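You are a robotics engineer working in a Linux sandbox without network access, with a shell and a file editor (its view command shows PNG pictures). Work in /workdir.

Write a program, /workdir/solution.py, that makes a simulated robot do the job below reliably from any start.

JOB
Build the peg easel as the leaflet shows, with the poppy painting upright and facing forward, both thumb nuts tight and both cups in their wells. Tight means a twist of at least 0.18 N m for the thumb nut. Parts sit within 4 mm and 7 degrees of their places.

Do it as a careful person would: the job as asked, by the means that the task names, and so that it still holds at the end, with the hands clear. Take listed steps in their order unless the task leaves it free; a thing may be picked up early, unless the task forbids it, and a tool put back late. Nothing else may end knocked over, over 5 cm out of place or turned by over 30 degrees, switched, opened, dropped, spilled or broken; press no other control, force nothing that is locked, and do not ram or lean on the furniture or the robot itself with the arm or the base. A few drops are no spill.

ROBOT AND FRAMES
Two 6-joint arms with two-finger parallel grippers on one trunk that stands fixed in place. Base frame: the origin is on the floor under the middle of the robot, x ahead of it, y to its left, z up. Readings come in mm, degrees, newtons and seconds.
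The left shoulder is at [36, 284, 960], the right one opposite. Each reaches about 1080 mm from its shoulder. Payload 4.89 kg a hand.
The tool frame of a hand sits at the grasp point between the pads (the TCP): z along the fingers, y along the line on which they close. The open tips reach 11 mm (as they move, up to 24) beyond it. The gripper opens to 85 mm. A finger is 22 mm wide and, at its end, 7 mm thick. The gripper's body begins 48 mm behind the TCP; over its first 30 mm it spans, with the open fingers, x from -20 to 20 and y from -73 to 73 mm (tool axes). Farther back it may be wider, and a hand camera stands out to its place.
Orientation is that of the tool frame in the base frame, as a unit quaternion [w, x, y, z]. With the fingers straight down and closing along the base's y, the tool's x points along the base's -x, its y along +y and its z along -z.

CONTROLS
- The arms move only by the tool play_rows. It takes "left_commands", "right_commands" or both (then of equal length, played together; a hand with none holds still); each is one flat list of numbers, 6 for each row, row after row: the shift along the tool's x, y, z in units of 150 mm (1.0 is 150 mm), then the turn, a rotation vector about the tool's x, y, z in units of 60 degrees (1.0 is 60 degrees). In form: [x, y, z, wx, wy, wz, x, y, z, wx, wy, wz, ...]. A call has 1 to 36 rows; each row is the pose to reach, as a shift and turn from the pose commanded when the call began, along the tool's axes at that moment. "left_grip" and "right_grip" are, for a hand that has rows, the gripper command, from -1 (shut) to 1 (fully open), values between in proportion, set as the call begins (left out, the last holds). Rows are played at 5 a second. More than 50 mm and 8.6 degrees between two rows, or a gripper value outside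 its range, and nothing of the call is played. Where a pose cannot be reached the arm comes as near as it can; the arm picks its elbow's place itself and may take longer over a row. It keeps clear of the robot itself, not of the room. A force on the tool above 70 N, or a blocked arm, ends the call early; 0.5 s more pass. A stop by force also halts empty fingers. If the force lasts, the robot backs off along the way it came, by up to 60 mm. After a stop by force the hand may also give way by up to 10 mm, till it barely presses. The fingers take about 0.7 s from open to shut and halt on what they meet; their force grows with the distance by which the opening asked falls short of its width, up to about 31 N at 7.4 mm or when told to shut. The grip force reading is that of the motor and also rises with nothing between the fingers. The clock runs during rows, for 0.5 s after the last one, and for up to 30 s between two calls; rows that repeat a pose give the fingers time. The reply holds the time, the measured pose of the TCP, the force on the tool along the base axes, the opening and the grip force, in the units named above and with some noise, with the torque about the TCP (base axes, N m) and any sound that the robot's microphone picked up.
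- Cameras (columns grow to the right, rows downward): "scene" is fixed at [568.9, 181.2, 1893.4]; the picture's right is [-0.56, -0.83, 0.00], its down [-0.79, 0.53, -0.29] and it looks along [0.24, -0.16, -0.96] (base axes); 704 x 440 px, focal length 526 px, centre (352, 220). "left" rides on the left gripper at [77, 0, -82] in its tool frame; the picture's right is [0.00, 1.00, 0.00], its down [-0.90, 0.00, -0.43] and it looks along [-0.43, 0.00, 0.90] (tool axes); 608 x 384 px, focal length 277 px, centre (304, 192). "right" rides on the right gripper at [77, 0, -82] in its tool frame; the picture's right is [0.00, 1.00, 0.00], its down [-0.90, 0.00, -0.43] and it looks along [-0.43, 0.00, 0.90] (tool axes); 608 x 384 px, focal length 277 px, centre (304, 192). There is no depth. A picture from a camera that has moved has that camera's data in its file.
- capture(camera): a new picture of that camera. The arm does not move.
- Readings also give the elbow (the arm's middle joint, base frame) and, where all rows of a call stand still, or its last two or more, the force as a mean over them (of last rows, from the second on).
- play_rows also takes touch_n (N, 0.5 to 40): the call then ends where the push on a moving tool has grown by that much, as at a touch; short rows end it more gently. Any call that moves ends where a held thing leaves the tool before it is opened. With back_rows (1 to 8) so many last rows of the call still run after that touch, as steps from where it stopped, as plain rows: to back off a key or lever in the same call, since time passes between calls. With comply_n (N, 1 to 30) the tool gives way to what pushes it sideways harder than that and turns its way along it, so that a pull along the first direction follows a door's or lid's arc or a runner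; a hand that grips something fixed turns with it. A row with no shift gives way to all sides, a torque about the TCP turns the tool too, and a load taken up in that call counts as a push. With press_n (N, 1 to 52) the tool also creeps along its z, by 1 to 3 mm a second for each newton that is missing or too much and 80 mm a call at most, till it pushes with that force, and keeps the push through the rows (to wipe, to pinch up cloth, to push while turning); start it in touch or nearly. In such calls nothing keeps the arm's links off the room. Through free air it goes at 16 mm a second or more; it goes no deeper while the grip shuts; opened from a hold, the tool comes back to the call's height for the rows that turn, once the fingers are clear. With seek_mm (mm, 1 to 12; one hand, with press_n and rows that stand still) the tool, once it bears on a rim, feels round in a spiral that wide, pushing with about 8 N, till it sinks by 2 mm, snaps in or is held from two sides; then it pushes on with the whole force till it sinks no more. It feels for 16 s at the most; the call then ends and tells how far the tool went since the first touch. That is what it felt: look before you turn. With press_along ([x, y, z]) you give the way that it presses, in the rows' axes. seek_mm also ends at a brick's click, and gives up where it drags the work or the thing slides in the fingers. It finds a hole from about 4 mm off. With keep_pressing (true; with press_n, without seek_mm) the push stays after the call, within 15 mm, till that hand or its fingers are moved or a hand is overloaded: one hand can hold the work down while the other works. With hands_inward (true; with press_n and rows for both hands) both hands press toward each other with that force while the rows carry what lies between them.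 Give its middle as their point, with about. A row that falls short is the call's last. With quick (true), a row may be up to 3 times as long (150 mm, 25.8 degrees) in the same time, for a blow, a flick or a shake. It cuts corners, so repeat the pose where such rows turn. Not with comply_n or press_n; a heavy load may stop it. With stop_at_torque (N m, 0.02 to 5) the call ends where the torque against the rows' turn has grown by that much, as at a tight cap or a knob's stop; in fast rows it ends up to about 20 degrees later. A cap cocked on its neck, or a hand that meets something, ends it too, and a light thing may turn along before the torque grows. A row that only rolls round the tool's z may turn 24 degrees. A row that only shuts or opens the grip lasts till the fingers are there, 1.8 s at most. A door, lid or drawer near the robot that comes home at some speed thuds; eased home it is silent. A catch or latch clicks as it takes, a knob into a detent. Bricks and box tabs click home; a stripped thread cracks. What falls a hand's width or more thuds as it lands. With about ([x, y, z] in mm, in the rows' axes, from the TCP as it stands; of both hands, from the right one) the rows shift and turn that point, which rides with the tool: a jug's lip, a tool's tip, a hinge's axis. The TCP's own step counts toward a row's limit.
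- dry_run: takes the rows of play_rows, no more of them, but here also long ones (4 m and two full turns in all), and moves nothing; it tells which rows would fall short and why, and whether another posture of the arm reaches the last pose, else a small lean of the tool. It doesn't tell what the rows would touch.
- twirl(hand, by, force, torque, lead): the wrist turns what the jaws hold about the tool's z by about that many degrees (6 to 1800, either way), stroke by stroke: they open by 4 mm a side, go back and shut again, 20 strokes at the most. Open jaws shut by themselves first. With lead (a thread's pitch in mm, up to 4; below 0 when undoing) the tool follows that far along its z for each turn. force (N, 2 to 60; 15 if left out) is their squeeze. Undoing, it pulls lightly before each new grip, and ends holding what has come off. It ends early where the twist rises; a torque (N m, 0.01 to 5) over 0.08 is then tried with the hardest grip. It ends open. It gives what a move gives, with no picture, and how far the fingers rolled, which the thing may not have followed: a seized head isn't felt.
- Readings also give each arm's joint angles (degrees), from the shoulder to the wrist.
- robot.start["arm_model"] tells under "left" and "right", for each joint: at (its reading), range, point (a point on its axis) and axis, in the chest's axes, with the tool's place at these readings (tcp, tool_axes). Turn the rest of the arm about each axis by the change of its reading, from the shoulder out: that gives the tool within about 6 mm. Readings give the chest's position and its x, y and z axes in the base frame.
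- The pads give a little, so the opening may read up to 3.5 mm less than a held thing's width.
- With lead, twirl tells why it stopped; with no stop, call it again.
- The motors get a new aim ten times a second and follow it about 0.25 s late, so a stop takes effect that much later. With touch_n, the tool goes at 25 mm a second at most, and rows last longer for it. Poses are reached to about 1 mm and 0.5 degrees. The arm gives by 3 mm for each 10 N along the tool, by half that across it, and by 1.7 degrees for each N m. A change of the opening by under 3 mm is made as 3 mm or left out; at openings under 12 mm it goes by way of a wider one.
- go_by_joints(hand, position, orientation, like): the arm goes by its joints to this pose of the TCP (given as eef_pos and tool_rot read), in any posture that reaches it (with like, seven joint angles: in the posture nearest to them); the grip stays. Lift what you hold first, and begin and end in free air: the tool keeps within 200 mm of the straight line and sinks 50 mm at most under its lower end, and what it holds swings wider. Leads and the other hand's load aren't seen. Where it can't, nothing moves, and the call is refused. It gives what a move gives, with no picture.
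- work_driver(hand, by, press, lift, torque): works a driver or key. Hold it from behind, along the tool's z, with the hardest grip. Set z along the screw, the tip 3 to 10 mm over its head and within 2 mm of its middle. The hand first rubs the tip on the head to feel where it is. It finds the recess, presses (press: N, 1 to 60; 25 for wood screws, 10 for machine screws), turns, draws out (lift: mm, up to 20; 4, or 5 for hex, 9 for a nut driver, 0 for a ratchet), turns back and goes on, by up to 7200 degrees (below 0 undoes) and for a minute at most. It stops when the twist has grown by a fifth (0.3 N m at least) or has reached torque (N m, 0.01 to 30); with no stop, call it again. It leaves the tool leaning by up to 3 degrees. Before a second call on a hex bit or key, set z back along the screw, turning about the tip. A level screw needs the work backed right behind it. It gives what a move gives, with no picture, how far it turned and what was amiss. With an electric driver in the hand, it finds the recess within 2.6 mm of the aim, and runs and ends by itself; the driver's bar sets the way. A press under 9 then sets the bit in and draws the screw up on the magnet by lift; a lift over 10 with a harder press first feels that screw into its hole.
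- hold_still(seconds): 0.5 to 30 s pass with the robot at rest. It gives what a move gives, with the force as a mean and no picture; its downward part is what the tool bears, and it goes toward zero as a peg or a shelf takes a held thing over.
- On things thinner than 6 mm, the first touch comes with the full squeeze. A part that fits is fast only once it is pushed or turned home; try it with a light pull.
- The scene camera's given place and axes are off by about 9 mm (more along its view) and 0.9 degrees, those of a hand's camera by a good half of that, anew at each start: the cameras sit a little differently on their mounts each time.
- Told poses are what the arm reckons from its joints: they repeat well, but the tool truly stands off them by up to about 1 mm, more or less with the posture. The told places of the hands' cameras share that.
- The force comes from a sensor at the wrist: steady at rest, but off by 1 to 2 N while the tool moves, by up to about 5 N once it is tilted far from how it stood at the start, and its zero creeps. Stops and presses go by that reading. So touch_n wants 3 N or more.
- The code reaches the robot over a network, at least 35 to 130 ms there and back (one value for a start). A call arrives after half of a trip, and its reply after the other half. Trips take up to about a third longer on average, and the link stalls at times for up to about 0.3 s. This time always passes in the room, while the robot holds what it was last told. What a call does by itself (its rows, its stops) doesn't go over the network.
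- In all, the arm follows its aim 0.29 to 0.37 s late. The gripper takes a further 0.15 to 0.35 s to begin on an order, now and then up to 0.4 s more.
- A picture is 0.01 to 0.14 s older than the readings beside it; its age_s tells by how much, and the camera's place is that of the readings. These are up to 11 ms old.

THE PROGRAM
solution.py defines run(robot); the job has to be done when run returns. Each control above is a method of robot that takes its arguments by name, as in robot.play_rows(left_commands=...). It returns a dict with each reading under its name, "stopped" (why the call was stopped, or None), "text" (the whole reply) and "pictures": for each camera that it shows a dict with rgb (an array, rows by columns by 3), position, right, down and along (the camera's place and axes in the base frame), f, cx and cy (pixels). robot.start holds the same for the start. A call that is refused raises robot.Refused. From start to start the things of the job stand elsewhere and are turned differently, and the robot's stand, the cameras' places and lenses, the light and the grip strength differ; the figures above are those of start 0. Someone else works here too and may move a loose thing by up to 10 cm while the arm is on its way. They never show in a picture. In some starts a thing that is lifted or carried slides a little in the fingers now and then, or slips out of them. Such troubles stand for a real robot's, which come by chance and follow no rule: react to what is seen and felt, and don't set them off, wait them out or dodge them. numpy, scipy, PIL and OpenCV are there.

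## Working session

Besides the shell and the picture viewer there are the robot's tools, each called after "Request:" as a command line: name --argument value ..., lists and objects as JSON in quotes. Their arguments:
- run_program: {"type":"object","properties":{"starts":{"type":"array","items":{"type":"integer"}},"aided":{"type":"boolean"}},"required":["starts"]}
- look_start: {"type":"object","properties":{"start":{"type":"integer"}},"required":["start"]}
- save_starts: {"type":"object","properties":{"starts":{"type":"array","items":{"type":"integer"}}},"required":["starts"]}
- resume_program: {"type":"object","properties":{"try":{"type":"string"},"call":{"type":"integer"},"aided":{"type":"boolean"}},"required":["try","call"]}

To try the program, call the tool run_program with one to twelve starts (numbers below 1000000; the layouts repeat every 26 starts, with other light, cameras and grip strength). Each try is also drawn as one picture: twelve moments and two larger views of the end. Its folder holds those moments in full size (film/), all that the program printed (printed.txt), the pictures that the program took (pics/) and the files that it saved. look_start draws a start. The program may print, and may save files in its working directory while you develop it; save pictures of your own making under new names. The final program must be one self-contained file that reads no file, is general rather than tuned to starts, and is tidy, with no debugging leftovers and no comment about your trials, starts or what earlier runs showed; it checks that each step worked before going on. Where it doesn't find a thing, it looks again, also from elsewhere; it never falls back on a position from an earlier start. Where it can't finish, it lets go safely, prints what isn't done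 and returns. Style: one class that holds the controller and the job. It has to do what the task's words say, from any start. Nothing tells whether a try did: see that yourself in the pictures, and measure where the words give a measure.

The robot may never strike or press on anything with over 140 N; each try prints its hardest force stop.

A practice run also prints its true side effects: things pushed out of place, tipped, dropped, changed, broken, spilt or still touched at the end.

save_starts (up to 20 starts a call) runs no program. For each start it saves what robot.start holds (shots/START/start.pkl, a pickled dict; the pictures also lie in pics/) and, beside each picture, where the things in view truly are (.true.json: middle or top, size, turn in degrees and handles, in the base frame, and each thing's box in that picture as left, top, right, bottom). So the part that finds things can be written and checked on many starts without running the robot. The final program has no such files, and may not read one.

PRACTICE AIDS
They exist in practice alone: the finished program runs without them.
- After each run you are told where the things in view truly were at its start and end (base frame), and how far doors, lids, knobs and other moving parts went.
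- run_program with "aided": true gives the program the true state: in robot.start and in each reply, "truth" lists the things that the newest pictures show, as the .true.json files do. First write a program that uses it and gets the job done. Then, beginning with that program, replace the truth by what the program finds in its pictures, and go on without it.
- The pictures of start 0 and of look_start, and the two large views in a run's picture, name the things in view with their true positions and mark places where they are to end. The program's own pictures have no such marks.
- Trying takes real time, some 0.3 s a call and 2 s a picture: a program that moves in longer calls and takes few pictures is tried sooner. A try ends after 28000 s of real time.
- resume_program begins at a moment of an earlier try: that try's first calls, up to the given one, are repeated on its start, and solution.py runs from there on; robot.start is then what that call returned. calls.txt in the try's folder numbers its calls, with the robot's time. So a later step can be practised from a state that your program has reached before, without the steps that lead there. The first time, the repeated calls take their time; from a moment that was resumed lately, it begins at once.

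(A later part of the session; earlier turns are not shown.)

```bash
cd /workdir; cat src/10_head.py
```

```text
"""Builds the peg easel of the leaflet with two arms, their hand cameras and their force sensors.

Lengths are in mm, angles in degrees, poses are 4 x 4 matrices. The base is first set with its front
to the robot, for the uprights and the pegs, and then turned round, so that its top leans into reach.
Parts are found by fitting the edges of their models to the pictures.
"""
from contextlib import contextmanager
from functools import lru_cache
from itertools import dropwhile, islice, product
from types import SimpleNamespace as Record

import cv2
import numpy as np
from scipy.sparse.csgraph import dijkstra
from scipy.spatial.transform import Rotation

EYE = np.eye(4)
UP = np.array([0.0, 0.0, 1.0])
SIDES = {"left": 1, "right": -1}
OTHER = {"left": "right", "right": "left"}


# ---------------------------------------------------------------- poses

def shift(x=0.0, y=0.0, z=0.0):
    pose = np.eye(4)
    pose[:3, 3] = x, y, z
    return pose


def spin(vector):
    pose = np.eye(4)
    pose[:3, :3] = Rotation.from_rotvec(np.radians(vector)).as_matrix()
    return pose


def turn(axis, degrees):
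    return spin(np.eye(3)["xyz".index(axis)] * degrees)


def twist(vector):
    return shift(*vector[:3]) @ spin(vector[3:])


def untwist(pose):
    return np.r_[pose[:3, 3], np.degrees(Rotation.from_matrix(pose[:3, :3]).as_rotvec())]


def inverse(pose):
    return np.linalg.inv(pose)


def carry(pose, points):
    return np.asarray(points, float) @ pose[:3, :3].T + pose[:3, 3]


def length(vectors):
    return np.linalg.norm(vectors, axis=-1)


def unit(vectors):
    vectors = np.asarray(vectors, float)
    return vectors / np.maximum(length(vectors), 1e-9)[..., None]


def frame(origin, z, y):
    """The pose at origin with this z axis, and its y axis as near to y as can be."""
    pose = np.eye(4)
    z = unit(z)
    x = unit(np.cross(y, z))
    pose[:3] = np.c_[x, np.cross(z, x), z, origin]
    return pose


def angle(a, b):
    return np.degrees(np.arccos(np.clip(unit(a) @ unit(b), -1, 1)))


def apart(a, b):
    """Distance and angle between two poses."""
    step = untwist(inverse(a) @ b)
    return length(step[:3]), length(step[3:])


DOWN = turn("y", 180)


# ---------------------------------------------------------------- solids

def box(low, high, place=EYE):
    low, high = np.array(low, float), np.array(high, float)
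    return place @ shift(*(low + high) / 2), (high - low) / 2


def rod(bottom, top, radius, place=EYE):
    return place @ shift(z=(bottom + top) / 2), np.array([radius, radius, (top - bottom) / 2])


def dots(points):
    """Points as balls: rows of centre and radius."""
    return np.c_[points, np.zeros(len(points))]


def ring(radius, count):
    """Points, tangents and outward normals of a circle about z."""
    a = (np.arange(count) + 0.5) * 2 * np.pi / count
    out = np.c_[np.cos(a), np.sin(a), 0 * a]
    return out * radius, np.cross(UP, out), out


def round_hole(place, diameter):
    points, tangents, out = ring(diameter / 2, 12 if diameter < 20 else 28)
    return carry(place, points), tangents @ place[:3, :3].T, -out @ place[:3, :3].T, place[:3, 2]


def square_hole(place, width, depth):
    points, tangents = [], []
    for quarter, (half, off) in enumerate([(width / 2, depth / 2), (depth / 2, width / 2)] * 2):
        side = place @ turn("z", 90 * quarter)
        points.append(carry(side, [[t * half, -off, 0] for t in (-0.7, -0.25, 0.25, 0.7)]))
        tangents.append(np.tile(side[:3, 0], (4, 1)))
    points, tangents = np.vstack(points), np.vstack(tangents)
    return points, tangents, np.cross(place[:3, 2], tangents), place[:3, 2]


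def box_edges(place, half):
    """Rows of point, tangent, both face normals and both face widths along the edges of a box."""
    rows = []
    for k in range(3):
        i, j = (k + 1) % 3, (k + 2) % 3
        count = int(np.clip(half[k] / 2, 3, 44))
        for a, b in ((-1, -1), (-1, 1), (1, -1), (1, 1)):
            for t in (np.arange(count) + 0.5) / count * 2 - 1:
                point = np.zeros(3)
                point[[k, i, j]] = t * (half[k] - 1), a * half[i], b * half[j]
                rows.append(np.r_[carry(place, point), place[:3, k], a * place[:3, i], b * place[:3, j],
                                  2 * half[j], 2 * half[i]])
    return np.array(rows)


def rod_edges(place, half, eye):
    """The same rows for the rims of a rod and for its sides as seen from eye."""
    radius, height = half[0], half[2]
    points, tangents, out = ring(radius, 24 if radius > 5 else 8)
    sizes = np.tile([2 * height, 2 * radius], (len(out), 1))
    rows = [np.c_[points + s * height * UP, tangents, out, 0 * out + s * UP, sizes] for s in (-1, 1)]
    eye = carry(inverse(place), eye)
    if length(eye[:2]) > radius * 1.05:
        for s in (-1, 1):
            a = np.arctan2(eye[1], eye[0]) + s * np.arccos(radius / length(eye[:2]))
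            side = np.array([np.cos(a), np.sin(a), 0])
            to_eye = unit(eye * [1, 1, 0] - radius * side)
            rows += [np.r_[radius * side + z * UP, UP, side + to_eye, side - to_eye, 99, 99][None]
                     for z in np.linspace(1.5 - height, height - 1.5, int(0.8 * height)) if height > 2.5]
    rows = np.vstack(rows)
    rows[:, :12] = (rows[:, :12].reshape(-1, 4, 3) @ place[:3, :3].T).reshape(-1, 12)
    rows[:, :3] += place[:3, 3]
    return rows


def crossing(points, eye, place, half, is_rod=False):
    """At which shares of their way to eye the points enter a solid and leave it."""
    back = inverse(place)
    start = carry(back, points)
    way = carry(back, eye) - start
    way[np.abs(way) < 1e-9] = 1e-9
    a, b = (-half - start) / way, (half - start) / way
    enter, leave = np.minimum(a, b).max(1), np.maximum(a, b).min(1)
    if is_rod:
        square = (way[:, :2] ** 2).sum(1)
        middle = -(start[:, :2] * way[:, :2]).sum(1) / square
        chord = np.sqrt(np.maximum(middle ** 2 - ((start[:, :2] ** 2).sum(1) - half[0] ** 2) / square, 0))
        enter, leave = np.maximum(enter, middle - chord), np.minimum(leave, middle + chord)
    return np.maximum(enter, 0), np.minimum(leave, 1)


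def hidden(points, eye, place, half, is_rod=False):
    """Which points the solid hides from eye."""
    return np.less(*crossing(points, eye, place, half - 0.25, is_rod))


def gleaming(points, eye, up):
    """Which points are hidden by a cup where it looks grey: in its mouth and where it mirrors what is above."""
    enter, leave = crossing(points, eye, *CUP.solids[0])
    surface, sight = points + leave[:, None] * (eye - points), unit(points - eye)
    normals = np.where(np.abs(surface[:, 2:] - 15) > 14.9, UP, unit(surface * [1, 1, 0]))
    mirrored = sight - 2 * (sight * normals).sum(1)[:, None] * normals
    return (enter < leave) & ((surface[:, 2] > 29.9) | ((mirrored * up).sum(1) > 0))


def distances(points, place, half, is_rod=False):
    """Distances from a solid's surface, negative inside."""
    local = np.abs((points - place[:3, 3]) @ place[:3, :3])
    over = np.stack([length(local[..., :2]) - half[0], local[..., 2] - half[2]], -1) if is_rod else local - half
    return length(np.maximum(over, 0)) + np.minimum(over.max(-1), 0)


def resting(attitude, cloud, middle):
    """The pose in this attitude that has middle over the origin and the lowest point of cloud at height 0."""
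    return shift(*-carry(attitude, middle)[:2], -carry(attitude, cloud)[:, 2].min()) @ attitude


def shape(name, boxes=(), rods=(), holes=(), rests=(EYE,), lays=(), twins=(EYE,), colour="wood", enough=0.68):
    """A model: its solids, the edges that a picture shows, how it may be found lying (best first), how else
    it can be laid and its equivalent poses."""
    edges, cloud = [np.zeros((0, 14))], []
    for k, (place, half) in enumerate(boxes):
        rows = box_edges(place, half)
        for other in list(boxes[:k]) + list(boxes[k + 1:]):
            rows = rows[distances(rows[:, :3], *other) > 0.3]
        edges.append(rows)
        cloud += [rows[::3, :3], carry(place, half * (np.indices((2, 2, 2)).reshape(3, -1).T * 2 - 1))]
    for place, half in rods:
        cloud += [carry(place, ring(half[0], 12)[0] + z * half[2] * UP) for z in (-1, 0, 1)]
    cloud = np.vstack(cloud)
    middle = (cloud.min(0) + cloud.max(0)) / 2
    rests, lays = ([resting(attitude, cloud, middle) for attitude in group] for group in (rests, [rests[0], *lays]))
    return Record(name=name, boxes=boxes, rods=rods, holes=holes, edges=np.vstack(edges), cloud=cloud, middle=middle,
                  radius=length(cloud - middle).max(), rests=rests, lays=lays, twins=twins, colour=colour,
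                  round=not boxes, solids=[(*s, False) for s in boxes] + [(*s, True) for s in rods], grasps=[],
                  enough=enough)


def outline(model, eye, focal):
    """Points, tangents, outward directions and kinds (0 crease, 1 silhouette, 2 hole) of the visible edges."""
    rows = np.vstack([model.edges] + [rod_edges(place, half, eye) for place, half in model.rods])
    is_open = model is CUP and unit(eye - 30 * UP)[2] > 0.3
    rows = rows[rows[:, 2] < 23] if is_open else rows
    sight = eye - rows[:, :3]
    facing = np.c_[(sight * rows[:, 6:9]).sum(1), (sight * rows[:, 9:12]).sum(1)]
    pixels = focal * facing * rows[:, 12:] / (sight ** 2).sum(1)[:, None]
    seen = (facing > 0).any(1) & ~((facing > 0).all(1) & (pixels.min(1) < 2.5))
    rows, facing = rows[seen], facing[seen]
    parts = [(rows[:, :3], rows[:, 3:6], rows[:, 6:9] + rows[:, 9:12], 1 - (facing > 0).all(1))]
    for points, tangents, out, normal in model.holes:
        if unit(eye - points[0]) @ normal > 0.3:
            parts.append((points, tangents, out, np.full(len(points), 2)))
    points, tangents, out, kinds = (np.concatenate(p) for p in zip(*parts))
    seen = ~np.any([hidden(points, eye, *solid) for solid in model.solids], axis=0)
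    if model is CUP:
        points[kinds < 2, :2] *= 0.962 + 0.0028 * points[kinds < 2, 2:]
    if is_open:
        floor, along, outward = ring(15.45, 28)
        inside = length((floor + (eye - floor) * 29 / (eye[2] - 1))[:, :2]) < 14.5
        seen = np.r_[seen & ((kinds == 2) | (inside.sum() < 9)), inside]
        parts = (points, tangents, out, kinds), (floor + UP, along, outward, np.zeros(len(floor), int))
        points, tangents, out, kinds = (np.concatenate(p) for p in zip(*parts))
    return points[seen], tangents[seen], out[seen], kinds[seen]


# ---------------------------------------------------------------- the hand

LENS = frame([76.6, 0, -81.6], [-0.4302, 0, 0.9027], [-0.9027, 0, -0.4302])
SIGHT = frame([0, 0, 12], [0, 0, 12] - LENS[:3, 3], [0, 1, 0])
COMPLIANCE = np.array([0.15, 0.15, 0.3])


def tip(gap):
    """How far the fingertips reach beyond the TCP at this opening."""
    return np.sqrt(57.15 ** 2 - (gap / 2 - 6) ** 2) - 33.15


@lru_cache(maxsize=None)
def hand_balls(gap):
    """Rows of centre and radius of balls that fill the hand, in the tool frame."""
    y, z = gap / 2, tip(gap)
    knuckle = -68 - 20 * (gap / 85) ** 2
    finger = [(x, y + 3.5, z - d, 3.5) for x in (-7.5, 0, 7.5) for d in (3.5, 11, 19, 27, 34)]
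    finger += [(x, y + t, z, 0) for x in (-11, 11) for t in (0, 7)]
    finger += [(x, y + 7.5, z - d, 6) for x in (-5, 5) for d in (13, 23, 33)]
    finger += [(x, y + 10, z - 48, 11) for x in (-9, 9)] + [(x, y / 2 + 11, z / 2 - 65, 11) for x in (-9, 9)]
    finger += [(0, y + 23, z - 52, 13), (0, y / 2 + 40, (z - 52 + knuckle) / 2, 14), (0, 56, knuckle, 14),
               (0, 13, -68, 21), (0, 22, -88, 22), (84, 7, -98, 19)]
    finger = np.array(finger, float)
    body = [(0, 0, -d, 42) for d in (122, 148, 175, 205)] + [(0, 0, -242, 64), (0, 0, -265, 62),
                                                             (-44, 0, -102, 25), (55, 0, -115, 10)]
    return np.vstack([finger, finger * [1, -1, 1, 1], body])


def span(gap):
    """Points in the space between the fingers, in the tool frame."""
    return np.array([(0, y * gap, tip(gap) - d) for y in (-0.3, -0.1, 0.1, 0.3) for d in (6, 22, 38)])


# Shares of the shoulder, the elbow and the wrist's three corners in a ball's centre, and its radius.
ARM_BALLS = np.array([(1 - t, t, -1, 1, 0, 100) for t in (0.3, 0.5, 0.7, 0.85, 1)]
                     + [(0, 1 - t, t, 0, 0, min(102 - 48 * t, 92)) for t in np.linspace(0, 1, 10)]
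                     + [(0, 0, 1 - t, t, 0, 66) for t in (-0.2, 0.3, 0.65, 1)]
                     + [(0, 0, 0, 1 - t, t, 64) for t in (-0.25, 0.5)])


def finger_mask(gap, lens, picture):
    """Where a hand's picture shows its own fingers."""
    y, z = gap / 2, tip(gap)
    pieces = [[(11.5, y - 0.3, z + 0.5), (11.5, y + 8, z + 0.5), (11.5, y - 0.3, z - 38), (11.5, y + 8, z - 38)],
              [(11, y + 2, z - 6), (11, y + 14, z - 6), (11, y + 2, z - 45), (11, y + 16, z - 45)],
              [(20, y + 1, z - 38), (20, y + 18, z - 38), (20, 2, -70), (20, 22, -70)],
              [(15, y + 8, z - 38), (15, y + 33, z - 43), (15, 70, -72), (15, y + 8, z - 60)]]
    mask = np.zeros(picture.rgb.shape[:2], np.uint8)
    for piece in pieces:
        corners = np.vstack([piece, np.array(piece) * [-1, 1, 1]])
        for side in (1, -1):
            pixels = project(picture, lens, corners * [1, side, 1])[0]
            cv2.fillConvexPoly(mask, cv2.convexHull(np.int32(np.round(pixels))), 1)
    return mask


def pinch(point, tilt, width, place=EYE, cost=0.0):
    """Both grasps whose fingertips end at point, closing along y and leaning by tilt from -z, in the axes of place."""
    tool = place @ shift(*point) @ turn("y", 180 + tilt) @ shift(z=-tip(width))
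    return [Record(pose=tool @ turn("z", roll), width=width, cost=cost) for roll in (0, 180)]


def pinches(place, width, depth, spots, tilts):
    """Grasps on a bar along place's x whose top is at place; spots and tilts map values to their costs."""
    grasps = []
    for spot, spot_cost in spots.items():
        for tilt, tilt_cost in tilts.items():
            sin = np.sin(np.radians(tilt))
            point = [spot - min(depth, 20) / 2 * sin, 0, 11 * abs(sin) - depth]
            grasps += pinch(point, tilt, width, place, spot_cost + tilt_cost)
    return grasps


def leaning(*tilts, each=0.03):
    return {sign * tilt: each * tilt for tilt in tilts for sign in (1, -1)}


# ---------------------------------------------------------------- the kit

LEAN = 12.0
MAST = shift(0, 14.6, 55) @ turn("x", -LEAN)
FOOTPRINT = np.array([110.0, 103.0, 300.0])
SOCKET_DEPTH = 36.0
UPRIGHT_DEPTH, PEG_HEAD = 16.0, 17.4
BOARD_THICKNESS = 6.0
TABLE_COLOUR = np.array([163.0, 177.0, 173.0])
THREAD_LENGTH, THREAD_PITCH = 7.0, 1.0
NUT_TORQUES = 0.27, 0.24, 0.22
PEG_OPENING, NUT_OPENING, LEDGE_OPENING = 13, 34, 68
STROKE = 167.0
EASY_REACH, FULL_REACH = 800.0, 830.0
FIELD = np.array(list(product(range(-75, 76, 15), [-8], (22, 32))))
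STRETCHER = np.array(list(product(range(-75, 76, 15), [8], (26, 104))))
STEEP, LEVEL = (45, 60, 72), (65, 80, 90)
ALL_ROUND = [turn("z", a) for a in range(0, 360, 15)]
ON_END = [turn("y", 90), turn("y", -90)]

BASE = shape(
    "base",
    [box((-110, -19, -44.5), (110, 19, 0), MAST), box((-110, -102.5, 16), (110, -54.5, 30))]
    + [box((x - 10.6, -102, 0), (x + 10.6, 102, 16)) for x in (-89.8, 89.8)],
    holes=[square_hole(MAST @ shift(x), 20.7, 16.6) for x in (-60, 60)]
    + [round_hole(shift(x, -78.5, 30), 34.6) for x in (-45, 45)])
UPRIGHT = shape(
    "upright", [box((-10, -8, 0), (10, 8, 240))], [rod(240, 270, 2.5)],
    [round_hole(turn("x", 90 * s) @ shift(0, 56 * s, 8), 7) for s in (1, -1)],
    rests=[turn("x", -90), turn("y", 90)], lays=[turn("y", 90)], twins=[EYE, turn("z", 180)])
LEDGE = shape(
    "ledge", [box((-110, -27, 0), (110, 27, 20)), box((-110, -27, 20), (110, -17.5, 29))],
    holes=[square_hole(shift(x, 11, z) @ turn("x", a), 20.7, 16.6) for x in (-60, 60) for z, a in ((20, 0), (0, 180))],
    rests=[EYE, turn("x", 169), turn("x", 90), turn("x", -90)], lays=ON_END)
HOLDER = shape(
    "holder", [box((-80, -27, 9), (80, 27, 23)), box((-80, -27, 0), (80, -19.5, 9)), box((-80, 20, 0), (80, 27, 9))],
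    holes=[square_hole(shift(x, 11, z) @ turn("x", a), 20.7, 16.6) for x in (-60, 60) for z, a in ((23, 0), (9, 180))],
    rests=[turn("x", a) for a in (0, 180, 90, -90)], lays=ON_END)
RAIL = shape(
    "rail", [box((-80, -12, 0), (80, 12, 16))],
    holes=[round_hole(shift(x, 0, z) @ turn("x", a), 8.6) for x in (-60, 60) for z, a in ((16, 0), (0, 180))],
    rests=[EYE, turn("x", 90)], lays=ON_END, twins=[EYE, turn("z", 180)])
PAINTING = shape("painting", [box((-90, -8, 0), (90, 8, 130))], rests=[EYE, turn("x", 90), turn("x", 104)],
                 lays=[*ON_END, DOWN], colour="canvas", enough=0.35)
PEG = shape("peg", rods=[rod(0, PEG_HEAD, 7.7), rod(-23.5, 0, 2.7), rod(-26, -23.5, 1.7)],
            rests=[turn("y", 90), EYE, turn("y", 180)], twins=ALL_ROUND, colour="red", enough=0.5)
NUT = shape("nut", rods=[rod(5, 14, 12.7), rod(0, 5, 7.7)],
            holes=[round_hole(shift(z=14), 6), round_hole(turn("x", 180), 7.8)],
            rests=[EYE, turn("y", 40), turn("y", 90), turn("y", 180)], lays=[turn("y", 90)], twins=ALL_ROUND,
            colour="brass", enough=0.48)
CUP = shape("cup", rods=[rod(0, 30, 16.6)], holes=[round_hole(shift(z=30), 34.1)],
            rests=[EYE, turn("y", 20), turn("y", 90)], lays=[turn("y", 90)], twins=ALL_ROUND, colour="metal",
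            enough=0.55)
BLOCK = shape("peg block", [box((-40.5, -13, 0), (40.5, 13, 30))],
              holes=[round_hole(shift(x, 0, 30), 7) for x in (-27, 27)], enough=0.6)
RACK = shape("rack", [box((-60, y - 6, 0), (60, y + 6, 20)) for y in (-15, 15)])
BOARD = shape("parts board", [box((-150, -130, 0), (150, 130, BOARD_THICKNESS)),
                              box((140, -130, BOARD_THICKNESS), (150, 130, 18))], colour="board", enough=0.58)
STOCK = [(BASE, 1), (BOARD, 2), (LEDGE, 1), (HOLDER, 1), (PAINTING, 1), (UPRIGHT, 2), (RAIL, 1), (BLOCK, 1),
         (CUP, 2), (NUT, 2), (PEG, 2)]

BASE.grasps = (pinches(MAST, 38, 30, {0: 0}, leaning(0, 15, 30))
               + pinches(shift(0, -78.5, 30), 48, 20, {0: 1}, leaning(0, 15, 30, 45)))
UPRIGHT.grasps = pinches(frame([0, -8, 0], [0, -1, 0], [-1, 0, 0]), 20, 13.5,
                         {65: 0, 80: 0.3, 100: 0.8, 120: 1.5}, leaning(0, 8, 18, 30, each=0.02))
UPRIGHT.grasps += pinches(frame([10, 0, 0], [1, 0, 0], [0, -1, 0]), 16, 16,
                          {80: 2, 110: 2.5}, leaning(0, 20, 40, each=0.02))
for end in (1, -1):
    LEDGE.grasps += pinches(shift(z=20), 54, 17.5, {95 * end: 0}, {end * t: 0.01 * t for t in (20, 30, 40)})
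LEDGE.grasps += pinches(shift(z=20), 54, 17.5, {0: 0}, leaning(0, 20))
HOLDER.grasps = pinches(shift(z=23), 54, 20, {0: 0, -15: 0.5, 15: 0.5}, leaning(0, 10, 20, 30))
RAIL.grasps = pinches(shift(z=16), 24, 13.5, {0: 0, -20: 0.5, 20: 0.5}, leaning(0, 15, 30))
for bar, faces in (
        (LEDGE, [(0, 20, 0, 54, 17), (0, 0, 180, 54, 16), (-27, 14.5, 90, 29, 20), (27, 10, -90, 20, 20)]),
        (HOLDER, [(0, 23, 0, 54, 20), (0, 0, 180, 54, 20), (-27, 11.5, 90, 23, 20), (27, 11.5, -90, 23, 20)]),
        (RAIL, [(0, 16, 0, 24, 13.5), (-12, 8, 90, 16, 20)])):
    for (y, z, roll, width, depth), end in product(faces, (1, -1)):
        bar.grasps += pinches(shift(0, y, z) @ turn("x", roll), width, depth,
                              {end * (bar.cloud[:, 0].max() - 25): 4}, {end * 45: 0})
PAINTING.grasps = pinches(shift(z=130), 16, 17, {0: 0, -15: 0.5, 15: 0.5}, leaning(0, 10, 20, 30))
for end in (1, -1):
    for bar, across in (([79 * end, 8, 65], [1, 0, 0]), ([0, 8, 65 + 54 * end], UP)):
        PAINTING.grasps += pinches(frame(bar, [0, 1, 0], across), 22, 8.5, {0: 3}, leaning(40, 50))
    for edge in (shift(z=130), turn("x", 180)):
        PAINTING.grasps += pinches(edge, 16, 30, {75 * end: 4}, {45 * end: 0})
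for tilt in (0, 20, 40, 55, 65, 80):
    PEG.grasps += pinch([min(11 * np.cos(np.radians(tilt)) - 6, 0.5) * (tilt > 45) - 2 * (25 < tilt < 45), 0, 3.5],
                        tilt, 16, cost=0.015 * tilt)
for off, depth in product((0, -5, 5), (6, 4)):
    PEG.grasps += pinch([off, -4, -depth], 0, 44, turn("x", 90), cost=5 - depth / 2)
for (spot, width), tilt in product(((9, 16), (3, 16), (-3, 16), (-13, 5.4)), (70, 90, 110)):
    PEG.grasps += pinch([11 * abs(np.cos(np.radians(tilt))) - 5.5, 0, spot], tilt, width, cost=3 - spot / 15)
PEG.grasps += pinch([-3, 0, 8], 130, 16, cost=3)
NUT.grasps = pinch([0, 0, 3], 0, 26) + pinch([-8, 0, 9], 90, 26, cost=2) + pinch([0, 0, 11.5], 180, 26, cost=2)
for tilt, point in ((25, [-3, 0, 7.2]), (45, [-3, 0, 10.3]), (55, [-3, 0, 11.5]), (135, [-3, 0, 4])):
    NUT.grasps += pinch(point, tilt, 26, cost=1)
NUT_GRASP = pinch([0, 0, 5], 0, 26)[0].pose
for tilt in (0, 10, 20, 35, 50):
    sin = np.sin(np.radians(tilt))
    CUP.grasps += pinch([-8 * sin, 0, 14 + 8 * sin], tilt, 34, cost=0.03 * tilt)
for tilt, point in ((40, [-5, 0, 12]), (90, [-7, 0, 15]), (130, [-6, 0, 13]), (140, [-5, 0, 14]), (180, [0, 0, 16])):
    CUP.grasps += pinch(point, tilt, 34, cost=2)


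# ---------------------------------------------------------------- pictures

def project(picture, lens, points):
    """Pixels and depths of points, seen from the pose lens."""
    local = (np.asarray(points, float) - lens[:3, 3]) @ lens[:3, :3]
    return picture.centre + picture.f * local[..., :2] / np.maximum(local[..., 2:], 1), local[..., 2]


def balanced(rgb, gains):
    """A picture with its colours scaled; burnt-out red or blue is made up from the other two."""
    image = np.float32(rgb * gains)
    guess = image[..., 1:2] ** 1.5 / np.sqrt(image[..., ::-1] + 1)
    return np.minimum(np.where(rgb > 250, np.maximum(image, guess), image), 255)


def sample(image, pixels):
    pixels = np.float32(pixels)
    return cv2.remap(image, pixels[..., 0], pixels[..., 1], cv2.INTER_CUBIC, borderMode=cv2.BORDER_REPLICATE)
```

```bash
cd /workdir; cat src/20_arm.py; cat tmp/pegset.py tmp/pegev.py; cat dev/trace.py
```

```text
def blobs(image, radius):
    """By how much each cell outshines all pairs of opposite cells this far away: lines and edges get nothing."""
    padded, (rows, columns) = np.pad(image, radius, mode="edge"), image.shape
    around = np.array([padded[i:i + rows, j:j + columns] for i, j, _ in np.int32(ring(radius, 24)[0] + radius + 0.5)])
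    return image - np.minimum(around[:12], around[12:]).max(0)


class Setback(Exception):
    """A step did not work out."""


TROUBLES = Setback, ArithmeticError, LookupError, ValueError, cv2.error


class EaselBuilder:
    def __init__(self, robot):
        self.robot = robot
        self.reading = dict(robot.start)
        self.random = np.random.default_rng(0)
        self.links = {side: self.measure_links(side) for side in SIDES}
        self.aim = {side: self.tool(side) for side in SIDES}
        self.trim = {side: EYE for side in SIDES}
        self.mount = {side: EYE for side in SIDES}
        self.gains = {side: np.ones(3) for side in SIDES}
        self.held = {side: None for side in SIDES}
        self.things, self.lost, self.trail = [], [], []
        self.base = self.site = self.yaw = None
        self.doubt = self.berth = 0
        self.tasks = self.leaflet()
        self.table = Record(height=740.0, near=None, far=None)

    # ------------------------------------------------------------ kinematics

    def measure_links(self, side):
        model = self.robot.start["arm_model"][side]
        point, across = np.array(model["point"], float), np.array(model["axis"][1], float)
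        flat = point - np.outer(point @ across, across)
        down = np.array(model["tool_axes"][2], float)
        wrist = point[5] + unit(model["axis"][5]) * (unit(model["axis"][5]) @ (point[6] - point[5]))
        return Record(root=point[0] + self.robot.start["chest position"], upper=length(flat[3] - flat[1]),
                      fore=length(flat[4] - flat[3]), offset=(wrist - point[0]) @ across,
                      wrist=length(wrist - point[5]), hand=(model["tcp"] - wrist) @ down,
                      limits=np.delete(np.array(model["range"], float), 2, axis=0))

    def solve_joints(self, side, poses):
        """Joint angles for tool poses, and how many mm of reach are to spare (negative: out of reach)."""
        arm, sign = self.links[side], SIDES[side]
        poses = np.asarray(poses)
        x, z = poses[..., :3, 0], poses[..., :3, 2]
        wrist = poses[..., :3, 3] - arm.hand * z - arm.root
        heading = np.arctan2(wrist[..., 1], wrist[..., 0])
        heading = heading - np.arcsin(np.clip(arm.offset / length(wrist[..., :2]), -1, 1))
        ahead = np.stack([np.cos(heading), np.sin(heading), 0 * heading], -1)
        across = np.cross(UP, ahead)
        link = unit(np.cross(z, across))
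        end = wrist - arm.wrist * link
        out, up = (end * ahead).sum(-1), end[..., 2]
        span = np.hypot(out, up)
        elbow = np.arccos(np.clip((span ** 2 - arm.upper ** 2 - arm.fore ** 2) / (2 * arm.upper * arm.fore), -1, 1))
        shoulder = np.arctan2(out, up) - np.arctan2(arm.fore * np.sin(elbow), arm.upper + arm.fore * np.cos(elbow))
        pitch = shoulder + elbow + np.pi / 2 - np.arctan2((link * ahead).sum(-1), link[..., 2])
        swing = np.arccos(np.clip(-sign * (z * across).sum(-1), -1, 1))
        roll = -sign * np.arctan2((np.cross(x, link) * z).sum(-1), -(link * x).sum(-1))
        joints = np.degrees(np.stack([-sign * heading, shoulder, elbow, pitch, swing, roll], -1))
        joints[..., 3] = (joints[..., 3] + 75) % 360 - 75
        allowed = ((joints > arm.limits[:, 0] + 2.5) & (joints < arm.limits[:, 1] - 2.5)).all(-1)
        allowed &= (joints[..., 2] < 145) & (joints[..., 3] > 25) & (joints[..., 4] > 24) & (joints[..., 4] < 140)
        return joints, np.where(allowed, arm.upper + arm.fore - span - 3, -99.0)

    def skeleton(self, side, joints):
        """The tool's poses at these joint angles, and the ends of the arm's links."""
        arm, sign = self.links[side], SIDES[side]
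        heading, shoulder, elbow, pitch, swing, roll = np.radians(joints).T[..., None]
        ahead = np.cos(heading) * [1, 0, 0] - sign * np.sin(heading) * [0, 1, 0]
        across = np.cos(heading) * [0, 1, 0] + sign * np.sin(heading) * [1, 0, 0]
        upper, fore, link, normal = (np.sin(a) * ahead + np.cos(a) * UP for a in (
            shoulder, shoulder + elbow, shoulder + elbow - pitch + np.pi / 2, shoulder + elbow - pitch + np.pi))
        bend = arm.root + arm.upper * upper
        end = bend + arm.fore * fore
        knuckle = end + arm.offset * across
        z = np.sin(swing) * normal - sign * np.cos(swing) * across
        out = np.cos(swing) * normal + sign * np.sin(swing) * across
        x, y = -np.cos(roll) * link - np.sin(roll) * out, sign * (np.cos(roll) * out - np.sin(roll) * link)
        poses = np.tile(EYE, z.shape[:-1] + (1, 1))
        poses[..., :3, :] = np.stack([x, y, z, knuckle + arm.wrist * link + arm.hand * z], -1)
        return poses, np.stack([arm.root + 0 * bend, bend, end, knuckle, knuckle + arm.wrist * link], -2)

    def arm_balls(self, side, pose):
        """Balls that fill the arm behind the hand."""
        ends = self.skeleton(side, self.solve_joints(side, pose)[0])[1]
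        return np.c_[ARM_BALLS[:, :5] @ ends, ARM_BALLS[:, 5] + self.berth]

    # ------------------------------------------------------------ readings and calls

    def tool(self, side):
        pose = shift(*self.reading[side + "_eef_pos"])
        pose[:3, :3] = Rotation.from_quat(np.roll(self.reading[side + "_tool_rot"], -1)).as_matrix()
        return pose

    def gap(self, side):
        return float(np.clip(self.reading[side + "_finger_gap"], 0, 85))

    def force(self, side):
        return np.array(self.reading[side + "_force"], float)

    def call(self, control, **arguments):
        try:
            reply = getattr(self.robot, control)(**arguments)
        except self.robot.Refused as refusal:
            raise Setback(f"{control} was refused: {refusal}") from None
        self.reading.update(reply)
        for side, thing in self.held.items():
            if thing:
                thing.pose = self.tool(side) @ thing.grip
        return reply

    def play(self, side, poses, gap=None, **options):
        """Plays tool poses as rows, in as many calls as it takes; tells why it stopped, if it did."""
        poses = list(poses)
        if gap is not None:
            options[side + "_grip"] = float(np.clip(gap / 42.5 - 1, -1, 1))
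        while poses:
            rows = np.array([untwist(inverse(self.aim[side]) @ pose) for pose in poses[:36]])
            too_far = np.flatnonzero(length(rows[:, 3:]) > 100)
            rows = rows[:too_far[0]] if len(too_far) else rows
            commands = (rows / [150, 150, 150, 60, 60, 60]).ravel().tolist()
            reply = self.call("play_rows", **{side + "_commands": commands}, **options)
            self.aim[side], poses = poses[len(rows) - 1], poses[len(rows):]
            short = "out of reach" in reply["text"] and max(apart(self.tool(side), self.aim[side])) > 2
            stopped = reply["stopped"]
            if "leant on" in reply["text"]:
                stopped, self.berth = "it leant on something", min(self.berth + 6, 18)
            if stopped or short or "press_n" in options or "comply_n" in options:
                self.aim[side] = self.tool(side)
            if stopped:
                return stopped
            if short:
                raise Setback(f"the {side} hand fell short of its goal")
        return None

    def line(self, side, goal, step=25.0, **options):
        """Moves the tool straight to goal, by step mm a row."""
        self.make_way(side, [goal])
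        start = self.aim[side]
        way = untwist(inverse(start) @ goal)
        count = int(np.ceil(max(length(way[:3]) / step, length(way[3:]) / min(step / 3, 6), 0.5)))
        return self.play(side, [start @ twist(way * (k + 1) / count) for k in range(count)], **options)

    def ease(self, side, free):
        """Takes the push off a tool that has given way under it; free is the force that it read without a push."""
        tool = self.tool(side)
        push = (self.force(side) - free) @ tool[:3, :3]
        self.aim[side] = tool
        if length(push) > 4:
            self.aim[side] = tool @ shift(*-push * COMPLIANCE)
            self.play(side, [tool] * 2)
            self.aim[side] = self.tool(side)

    def set_gap(self, side, gap):
        if gap == 0 or abs(gap - self.gap(side)) > 3:
            self.play(side, [self.aim[side]] * 2, gap)

    # ------------------------------------------------------------ clearance and free moves

    def body(self, side, pose, gap, load=None):
        """Balls that fill an arm with its tool at pose, and points of its load (a model and its grip)."""
        hand = hand_balls(round(gap))
        balls = [np.c_[carry(pose, hand[:, :3]), hand[:, 3]], self.arm_balls(side, pose)]
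        if load:
            balls.append(dots(carry(pose @ load[1], load[0])))
        return np.vstack(balls)

    def load(self, side):
        thing = self.held[side]
        return thing and (carry(inverse(thing.pose), self.cloud(thing)), thing.grip)

    def family(self, thing):
        """A thing with all that is mounted on it."""
        return [thing] + [t for t in self.things if t.seat is not None and thing.model is BASE]

    def cloud(self, thing):
        return np.vstack([carry(self.where(t), t.model.cloud) for t in self.family(thing)])

    def where(self, thing):
        return thing.pose if thing.seat is None else self.base.pose @ thing.seat

    def room(self, balls, without=(), ground=1):
        """The least distance of balls from the things, the leaflet and (times ground) the table and its boards."""
        centres, radii = balls[:, :3], balls[:, 3]
        height = centres[:, 2] - self.table.height
        before = np.maximum(self.table.near - centres[:, 0], 0) if self.table.near else 0
        least = ground * (np.where(before > 0, np.hypot(np.maximum(height, 0), before), height) - radii).min()
        if self.table.far:
            behind = (self.table.far + 0.55 * height - centres[:, 0]) * 0.87 - radii
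            least = min(least, np.maximum(behind, height - 290 - radii).min())
        return self.room_among(balls, without, least, ground)

    def room_among(self, balls, without, least=50.0, ground=1):
        """The least distance of balls from the things, if it is under least."""
        centres, radii = balls[:, :3], balls[:, 3]
        for thing in self.things:
            if any(thing is t for t in without):
                continue
            pose = self.where(thing)
            near = length(centres - carry(pose, thing.model.middle)) - radii - thing.model.radius < least
            if near.any():
                for place, half, is_rod in thing.model.solids:
                    gap = (distances(centres[near], pose @ place, half, is_rod) - radii[near]).min()
                    least = min(least, gap * (ground if thing.model is BOARD else 1))
        return least

    def other_arm(self, side, pose=None):
        """Balls for the other arm and its load, where it is or with its tool at pose."""
        other = OTHER[side]
        balls = self.body(other, self.aim[other] if pose is None else pose, self.gap(other), self.load(other))
        return balls[(balls[:, 3] > 10) | (np.arange(len(balls)) % 4 == 0)]

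    def between(self, balls, other):
        """The least distance between the balls of two arms."""
        some = balls[(balls[:, 3] > 10) | (np.arange(len(balls)) % 4 == 0)]
        return (length(some[:, None, :3] - other[:, :3]) - some[:, 3:] - other[:, 3]).min()

    def free_room(self, side, pose, other, gap=None):
        """The clearance from everything else of an arm and what it holds, or the space between its empty fingers."""
        thing, gap = self.held[side], self.gap(side) if gap is None else gap
        balls = self.body(side, pose, gap, self.load(side) or (span(gap), EYE))
        return min(self.between(balls, other) - 15, self.room(balls, self.family(thing) if thing else ()))

    def arm_room(self, side, poses):
        """How far an arm stays from the other one with its tool at these poses."""
        other = self.other_arm(side)
        return min(self.between(self.body(side, pose, self.gap(side), self.load(side)), other) for pose in poses)

    def make_way(self, side, poses):
        """Sends the other arm aside if this one would come too near to it at one of these poses."""
        if self.arm_room(side, poses) < 10 and not self.park(OTHER[side]) and self.arm_room(side, poses) < 0:
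            raise Setback("the arms block each other")

    def joint_leg(self, side, a, b, step):
        """Tool poses from joints a to joints b, easing in and out."""
        rough = self.skeleton(side, np.linspace(a, b, 9))[0]
        shifts = length(np.diff(rough[:, :3, 3], axis=0))
        turns = np.degrees(np.arccos(np.clip(((rough[1:, :3, :3] * rough[:-1, :3, :3]).sum((1, 2)) - 1) / 2, -1, 1)))
        count = int(np.ceil(8 * max(shifts.max() / step, turns.max() / min(step / 5, 7), 1 / 8)))
        speeds = np.r_[0.35, 0.7, np.ones(count - 1), 0.7, 0.35]
        return self.skeleton(side, a + np.outer(np.cumsum(speeds) / speeds.sum(), b - a))[0]

    def corners(self, side, start, goal):
        """Poses by way of which the tool might get round what stands between start and goal."""
        a, b = self.solve_joints(side, [start, goal])[0]
        poses = [shift(z=h) @ pose @ shift(x, 0, -z) for pose in (start, goal)
                 for x, z, h in ((0, 45, 0), (0, 100, 0), (0, 90, 80), (50, 70, 0))]
        middles = list(self.skeleton(side, np.linspace(a, b, 5)[1:-1])[0])
        rests = [self.rest_pose(side) @ turn("z", roll) for roll in (0, 90, -90)]
        for pose in [start, goal] + middles + rests:
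            inward = unit((self.links[side].root - pose[:3, 3]) * [1, 1, 0])
            moves = (50, 0), (120, 0), (200, 0), (280, 0), (110, 70), (200, 70), (290, 70), (260, 160), (40, 150)
            poses += [shift(*h * UP + d * inward) @ pose for h, d in moves]
        return poses + [pose for hand, pose in self.trail if hand == side][-4:]

    def route(self, side, goal, margin=6):
        """Joint angles of the corners of a clear way to goal, or None. A load keeps low and over the table."""
        start, other, thing = self.aim[side], self.other_arm(side), self.held[side]
        ends = [self.free_room(side, pose, other) for pose in (start, goal)]
        if self.solve_joints(side, goal)[1] < 0 or ends[1] < 0:
            return None

        def is_clear(pose):
            gone = length(pose[:3, 3] - [start[:3, 3], goal[:3, 3]])
            wanted = min(margin, *(0.8 * np.minimum(ends, 15) - 1 + margin / 130 * gone + 0.2 * np.minimum(ends, 0)))
            return self.free_room(side, pose, other) >= wanted

        def is_open(a, b):
            poses = self.joint_leg(side, a, b, 22)
< truncated lines 277-378 >
...if not covered: continue
        if t.startswith('PULL') or 'tightened' in t or 'hands ' in t or t.startswith('=== install'): rounds.append([]); 
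        if t.strip().startswith('pegs') and len(rounds)>1:
            v=eval(t[t.index('[['):]); rounds[-1]+=[(n,q) for q in v]
        if 'TRUE easel peg' in t: rounds[-1].append((n,[float(x) for x in t.split('on mast')[1].strip()[1:-1].split()]))
        if t.startswith('EXAMINED peg'):
            c=[k for k in caps if last<k<=n]; ex.append((n,c,len(rounds)-1,t))
        if t.startswith('EXAMINED') or t.startswith('PULL') or 'tightened' in t or (re.match(r'\s+[lr] ',t)): last=n
    for n,c,r,t in ex:
        c=c[:2]; side=pic[c[0]][1].split('_')[-1][:-4]; s=1 if side=='left' else -1
        ys=[q[1] for k,q in rounds[r] if q[0]*s>0 and k>=c[0]-12]
        if not ys: continue
        ck=[f for k,f in cks if k>=n] or [cks[-1][1]]
        cases.append(dict(run=os.path.basename(d),n=n,pics=[pic[k][0] for k in c],s=s,true=-4-np.mean(ys),ck=ck[0],line=t))
pickle.dump(cases,open('/workdir/tmp/pegset.pkl','wb')); print(len(cases))
T=np.array([c['true'] for c in cases]); H=np.array([float(c['line'].split('height')[1].split()[0]) if 'height' in c['line'] else np.nan for c in cases])
print(np.isnan(H).sum(),'gone; err mean',np.nanmean(H-T),'sd',np.nanstd(H-T))
for lo,hi in((-3,0),(0,1),(1,2),(2,3),(3,4),(4,30)):
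    k=(T>=lo)&(T<hi); print(lo,hi,k.sum(),np.sort(H[k]).round(1))
exec(open('/workdir/dev/lib.py').read())
from multiprocessing import Pool
cases=pickle.load(open('/workdir/tmp/pegset.pkl','rb'))
def setup(c):
    b,_=load(c['ck']); P=[]
    for n in c['pics']: P+=pics_of(b,c['run'],n,n)
    for p in P: p.told=p.told@getattr(b,'trim',{p.side:EYE})[p.side]
    task=b.tasks[2 if c['s']>0 else 3]; b.held={s:None for s in SIDES}
    task.part.seat=b.seat_of(task,task.twin)
    return b,P,task
def one(c):
    b,P,task=setup(c); t=task.part; out=[]
    h=lambda: b.offsets(task,b.where(t))[0]
    l=b.fit_seat(task,P); out.append((h(),l))
    for spread,slack in (([.5,.5,3,1,1,1],5),([.5,.5,3,1,1,1],0),([1,1,3,2,2,1],0)):
        tries=[]
        for h0 in (0,2,4,6,8,13):
            t.seat=b.seat_of(task,task.twin,h0); b.fit(P,[b.freedom(t,spread)],(4,3,2,1.5) if slack else (3,2,1.5),slack=slack); tries.append((b.likeness(P,t),h()))
        out.append(max(tries)[::-1])
    # colour scan
    t.seat=b.seat_of(task,task.twin,2); 
    for Q in (P,P[:1]):
        t.seat=b.seat_of(task,task.twin,2)
        rays=b.rays(Q,t); tries=[]
        for h0 in np.arange(-1,9,.5):
            s=b.base.pose@b.seat_of(task,task.twin,h0)
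            tries.append((max(b.overlap(rays,PEG,shift(0,0,dz)@s) for dz in(-1,0,1)),h0))
        out.append(max(tries)[::-1])
    return out
if __name__=='__main__':
    with Pool(2) as p: R=np.array(p.map(one,cases))
    np.save('/workdir/tmp/pegR.npy',R)
    T=np.array([c['true'] for c in cases]); k=T<6
    for v in range(R.shape[1]):
        H=R[:,v,0]; print(v,'mean',(H-T)[k].mean().round(2),'sd',(H-T)[k].std().round(2),'like',np.percentile(R[:,v,1],[0,2,10,50]))
        for lo,hi in((-3,1),(1,2),(2,3),(3,30)):
            q=(T>=lo)&(T<hi); print('   ',lo,hi,np.sort(H[q]).round(1) if lo>1 else np.percentile(H[q],[0,10,50,90,100]))


# ======== development tracer
import pickle, time, os, traceback
np.set_printoptions(precision=2, suppress=True, linewidth=200)
COUNT = [0, 0]
KEEP = []; T0 = time.time()
def log(*a):
    with open('log.txt', 'a') as f: print(f"[{COUNT[0]}]", *a, file=f)
_print = print
def print(*a, **k):
    if not k: log('PRINT', *a)
    _print(*a, **k)
_call = EaselBuilder.call
def call(self, control, **k):
    COUNT[0] += 1
    r = _call(self, control, **k)
    if control == 'capture': COUNT[1] += 1
    extra = {a: (np.round(v, 2).tolist() if not isinstance(v, (str, bool)) else v) for a, v in k.items() if 'commands' not in a and a != 'camera'}
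    side = 'left' if 'left_commands' in k or k.get('hand') == 'left' else 'right'
    sound = [l for l in r['text'].split('\n') if 'sound' in l.lower() or 'heard' in l.lower()]
    if control != 'capture' and control != 'hold_still' and (r.get('stopped') or sound or any('grip' not in a for a in extra) or extra.get(side + '_grip') == -1):
        log('   ', side[0], control if control != 'play_rows' else '', extra, 'pos', np.array(self.reading[side + '_eef_pos']), 'F', np.array(self.reading[side + '_force']), 'T', np.array(self.reading[side + '_torque']),
            'gap', self.reading[side + '_finger_gap'], (r.get('stopped') or '').replace('the force on the tool changed by as much as was asked','TOUCH').split('; the commanded')[0][:250], *sound, {a: v for a, v in r.items() if not a.startswith(('left_', 'right_', 'chest', 'pictures', 'truth', 'text', 'stopped', 'left j', 'right j')) and a != 't'} or '')
    return r
EaselBuilder.call = call
def wrap(name, before=None, after=None):
    f = getattr(EaselBuilder, name)
    def g(self, *a, **k):
        if before: before(self, *a, **k)
        try: r = f(self, *a, **k)
        except Setback as e:
            if not getattr(e, 'told', 0): e.told = 1; log('SETBACK in', name, ':', e)
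            raise
        except Exception as e:
            if not getattr(e, 'told', 0):
                import traceback; e.told = 1; log('SETBACK BUG in', name, ':', traceback.format_exc())
            raise
        if after: after(self, r, *a, **k)
        return r
    setattr(EaselBuilder, name, g)
def overlay(b, p, things, scale=2):
    o = cv2.resize(p.rgb, None, fx=scale, fy=scale, interpolation=cv2.INTER_CUBIC)
    for t in things:
        m = b.match(p, t, 2.5)
        if m:
            for u, n, f, w in zip(m.pixels, m.normals, m.offsets, m.weights):
                cv2.circle(o, tuple(np.int32((u - n * f + .5) * scale)), 1, (0, 0, 255) if abs(f) < 1 and w > .3 else (255, 0, 255), -1)
    return o
def snap(b, pics, things, tag):
    if pics: cv2.imwrite(f'o{COUNT[0]:04d}_{tag}.jpg', np.hstack([overlay(b, p, things) for p in pics[:3]])[..., ::-1], [1, 85])
def slim(pics): return [Record(**{**vars(p), 'layers': {}}) for p in pics]
def state(b): return {k: v for k, v in vars(b).items() if k != 'robot'}
ALL_MODELS = [BASE, UPRIGHT, LEDGE, HOLDER, RAIL, PAINTING, PEG, NUT, CUP, BLOCK, BOARD, RACK]
class Pk(pickle.Pickler):
    def persistent_id(self, o): return next((m.name for m in ALL_MODELS if m is o), None)
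class Un(pickle.Unpickler):
    def persistent_load(self, n): return next(m for m in ALL_MODELS if m.name == n)
def checkpoint(b, tag, extra=None):
    with open(f'c{COUNT[0]:04d}_{tag}.pkl', 'wb') as f: Pk(f).dump((state(b), COUNT[0], extra))
def restore(b, path):
    st, COUNT[0], extra = Un(open(path, 'rb')).load(); vars(b).update(st); return extra
def yaw_of(T): return np.degrees(np.arctan2(T[1, 0], T[0, 0]))
def told(b, t): return f"{t.model.name} {b.middle(t)} yaw {yaw_of(b.where(t)):.1f} tilt {angle(b.where(t)[:3, 2], UP):.1f}"
wrap('take_stock', after=lambda b, r: (log('stock', b.table, [untwist(b.mount[s]) for s in SIDES]), checkpoint(b, 'stock')))
wrap('inspect', after=lambda b, r, t, s: (log('inspect', s, told(b, t), 'like', round(b.likeness(r, t), 2), len(r)), snap(b, r, [t], 'inspect_' + t.model.name)))
wrap('find_again', before=lambda b, t: log('FIND AGAIN', told(b, t)), after=lambda b, r, t: log('  found', told(b, t)))
wrap('grasp', before=lambda b, t, p, pics: log('grasp', p.side, t.model.name, 'cost', round(p.cost, 1), 'open', p.opening, 'tip', carry(p.grasp.pose, [0, 0, tip(p.grasp.width)]), 'z', p.grasp.pose[:3, 2], 'x', p.grasp.pose[:3, 0], 'DETOUR' * hasattr(p, 'place')))
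_cap = EaselBuilder.capture
def capture(self, side):
    p = _cap(self, side); KEEP.append(p); del KEEP[:-4]; return p
EaselBuilder.capture = capture
G0 = {}
wrap('measure_grip', before=lambda b, s: G0.update(g=b.held[s].grip), after=lambda b, r, s: (log('  grip', 'like', round(r, 2), 'change', untwist(shift(z=-12) @ b.held[s].grip @ inverse(G0['g']) @ shift(z=12))), snap(b, KEEP[-1:], [b.held[s]], 'grip')))
def fe0(b, pics, part=None):
    G0.update(g=part and (part.grip if part.seat is None else part.seat), b=b.base.pose)
    if KEEP_FITS and (part or not any(b.held.values())): checkpoint(b, 'fit', (slim(pics), part))
def fe1(b, r, pics, part=None):
    if part is None and any(b.held.values()): return
    ups = [t for t in b.all_of(UPRIGHT) if t.seat is not None]; h = [part] if part else []
    ch = '' if not part else untwist(shift(z=-12) @ part.grip @ inverse(G0['g']) @ shift(z=12)) if part.seat is None else untwist(inverse(part.meant) @ part.seat)
    log('  fit base', untwist(inverse(G0['b']) @ b.base.pose), 'part', ch, 'like', np.array([[b.likeness([p], t) for p in pics] for t in [b.base] + h]).ravel(),
        'tops', *[(inverse(MAST)[:3, :3] @ (carry(t.seat, [0, 0, 240]) - carry(t.meant, [0, 0, 240]))).round(1) for t in ups])
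    snap(b, pics, b.family(b.base) + h, 'fit')
KEEP_FITS = False
wrap('fit_easel', fe0, fe1)
for n in ('travel', 'fetch', 'bring', 'move_base', 'align'): wrap(n)
def tr(b, *names):
    for t in b.reading.get('truth', []):
        if any(n in t['name'] for n in names) and 'board' not in t['name'] and 'leaflet' not in t['name']: log('    TRUE', t['name'], t['centre'], t['yaw'], t['tilt'], 'on mast', carry(inverse(b.base.pose @ MAST @ shift(z=-SOCKET_DEPTH)), t['centre']).round(1))

wrap('fit_grip', before=lambda b, s, P: G0.update(g2=b.held[s].grip), after=lambda b, r, s, P: len(P) > 1 and log('  grip2', 'like', round(r, 2), 'change', untwist(shift(z=-12) @ b.held[s].grip @ inverse(G0['g2']) @ shift(z=12))))
def pl1(b, r, side, poses, gap=None, **k):
    if not r and not k and apart(b.tool(side), b.aim[side])[0] > 3: log('  SHORT', side, b.aim[side][:3, 3], apart(b.tool(side), b.aim[side]), *[l for l in b.reading['text'].split('\n') if 'row ' in l])
wrap('play', after=pl1)

def al1(b, r, side, task):
    log('  aligned', untwist(inverse(b.base.pose @ b.seat_of(task, task.twin, task.tight + 4)) @ b.held[side].pose))
wrap('align', after=al1)
wrap('advance', after=lambda b, r, side, task, *a, **k: log('  left', round(b.height_left(side, task), 1)))
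wrap('enter', after=lambda b, r, side, task, feel: log('  entered', r, round(b.height_left(side, task), 1)))
def ex1(b, r, task):
    if r:
        h, m = b.offsets(task, b.where(task.part))
        log('EXAMINED', task.model.name, 'like', round(b.likeness(r, task.part), 2), 'height', round(h, 1), 'miss', length(m).round(1), 'lean', round(angle(task.part.seat[:3, 2], task.part.meant[:3, 2]), 1), 'HOME' if b.is_home(task) else 'not home'); snap(b, r, b.family(b.base), 'examine')
    else: log('EXAMINED', task.model.name, 'GONE'); snap(b, KEEP[-3:], b.family(b.base), 'examine')
    tr(b, task.model.name)
wrap('examine', after=ex1)
wrap('install', before=lambda b, task: (log('=== install', task.model.name, 't', b.reading['t'], 'real', round(time.time() - T0)), checkpoint(b, 'install')))
wrap('move_base', before=lambda b, goal: (log('=== move base'), checkpoint(b, 'move')))
wrap('make_room', before=lambda b: log('MAKE ROOM'))
wrap('recover', before=lambda b, task, keep: checkpoint(b, 'recover'))
for n in ('observe', 'put_away', 'lay_down', 'take_hold_again', 'tighten', 'check_hold'): wrap(n)

wrap('survey', before=lambda b, jitter: log('survey; known', [t.model.name for t in b.things]))
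wrap('review', before=lambda b: log('review'), after=lambda b, r: (log('reviewed', [t.done for t in b.tasks]), snap(b, KEEP[-2:], b.family(b.base), 'review')))
wrap('run', after=lambda b, r: log('END t', b.reading['t'], 'real', round(time.time() - T0), 'pics', COUNT[1]))
def pegs(b):
    M = inverse(b.base.pose @ MAST @ shift(z=-SOCKET_DEPTH))
    return [carry(M, t['centre']).round(1).tolist() for t in b.reading.get('truth', []) if t['name'] == 'easel peg']
def st1(b, r, side, goal, gap, sink=0, **k):
    T = np.array(b.reading[side + '_torque']) @ b.aim[side][:3, :3]
    if gap > 30: log('     back t', b.reading['t'], 'j', b.reading[side + '_joint angles'][6])
    else: log('     stroke t', b.reading['t'], 'j', b.reading[side + '_joint angles'][6], 'Tz', round(T[2], 3), 'other F', b.force(OTHER[side]))
wrap('stroke', after=st1)
wrap('choose_hands', after=lambda b, p, t, *a: log('  hands', p.side, p.end, round(p.cost, 1), t.model.name, p.grasp.pose[:3, 2], p.grasp.pose[:3, 0], 'grip', inverse(p.grip)[:3, 2], inverse(p.grip)[:3, 0]))
wrap('pull_home', before=lambda b, t, p, h: log('PULL')); wrap('push_home', before=lambda b, t: log('PUSH'))
wrap('tighten', after=lambda b, r, t, p: log('  tightened', t.fast, 't', b.reading['t']))
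wrap('capture', after=lambda b, r, s: b.tasks[3].done and pegs(b) and log('     pegs', b.reading['t'], pegs(b)))
wrap('choose_drag', after=lambda b, p, t: log('DRAG', told(b, t), p and (p.side, round(p.cost, 1), p.move, p.tool[:3, 2])))
def last_look(b, r, pics, thing, *a, **k):
    if sys._getframe(2).f_code.co_name == 'grasp': log('  last look', thing.model.name, np.array([b.likeness([p], thing) for p in pics]), 'points', round(b.agreement(pics[:1], thing)[1]))
import sys
wrap('settle', after=last_look)
LATEST = []
wrap('capture', after=lambda b, r, s: LATEST.append(b.reading.get('truth', [])) or LATEST.__delitem__(slice(0, -3)))
NAME_OF = {'base': 'easel base', 'upright': 'easel upright', 'ledge': 'canvas ledge', 'holder': 'top canvas holder', 'rail': 'head rail', 'painting': 'poppy field painting', 'peg': 'easel peg', 'nut': 'thumb nut', 'cup': 'dipper cup'}
def verdict(b, r):
    if not b.base: return
    log('OWN base', b.base.pose[:2, 3], round(yaw_of(b.base.pose), 1), 'fast', [t.fast for t in b.tasks[8:10]])
    T = list(b.robot.capture(camera='scene').get('truth', [])) + [t for L in LATEST[::-1] for t in L]
    if not T: return
    q = next(t for t in T if t['name'] == 'easel base'); B = shift(*q['centre'][:2], 740) @ turn('z', q['yaw']); out = []; ok = True
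    for task in b.tasks:
        P = B @ task.seat; c = carry(P, task.model.middle); C = [t for t in T if t['name'] == NAME_OF[task.model.name]]
        t = min(C, key=lambda t: length(c - t['centre']) // 15) if C else None
        if t is None or length(c - t['centre']) > 40: out.append(task.model.name + ' UNSEEN'); ok &= task.model is PEG; continue
        d, tilt = length(c - t['centre']), abs(t['tilt'] - angle(P[:3, 2], UP))
        yaw = 0 if task.model.round else abs((t['yaw'] - q['yaw'] + 180) % 360 - 180)
        if task.model is UPRIGHT or task.model is RAIL: yaw = min(yaw, 180 - yaw)
        good = d < 4 and tilt < 7 and yaw < 7; ok &= good
        out.append(f"{task.model.name[:3]} {d:.1f}" + ('' if good else f" BAD tilt {tilt:.0f} yaw {yaw:.0f}"))
    log('VERDICT', 'OK' if ok else 'FAILED', ' | '.join(out))
wrap('run', after=verdict)
wrap('push_aside', before=lambda b, t, a: log('NUDGE', round(a, 1)))
def sp0(b, task, pictures):
    log('  aside', round(carry(inverse(task.seat) @ task.part.seat, PAINTING.middle)[0], 1), bool(pictures)); tr(b, 'ledge', 'holder')
wrap('secure_painting', before=sp0)
```

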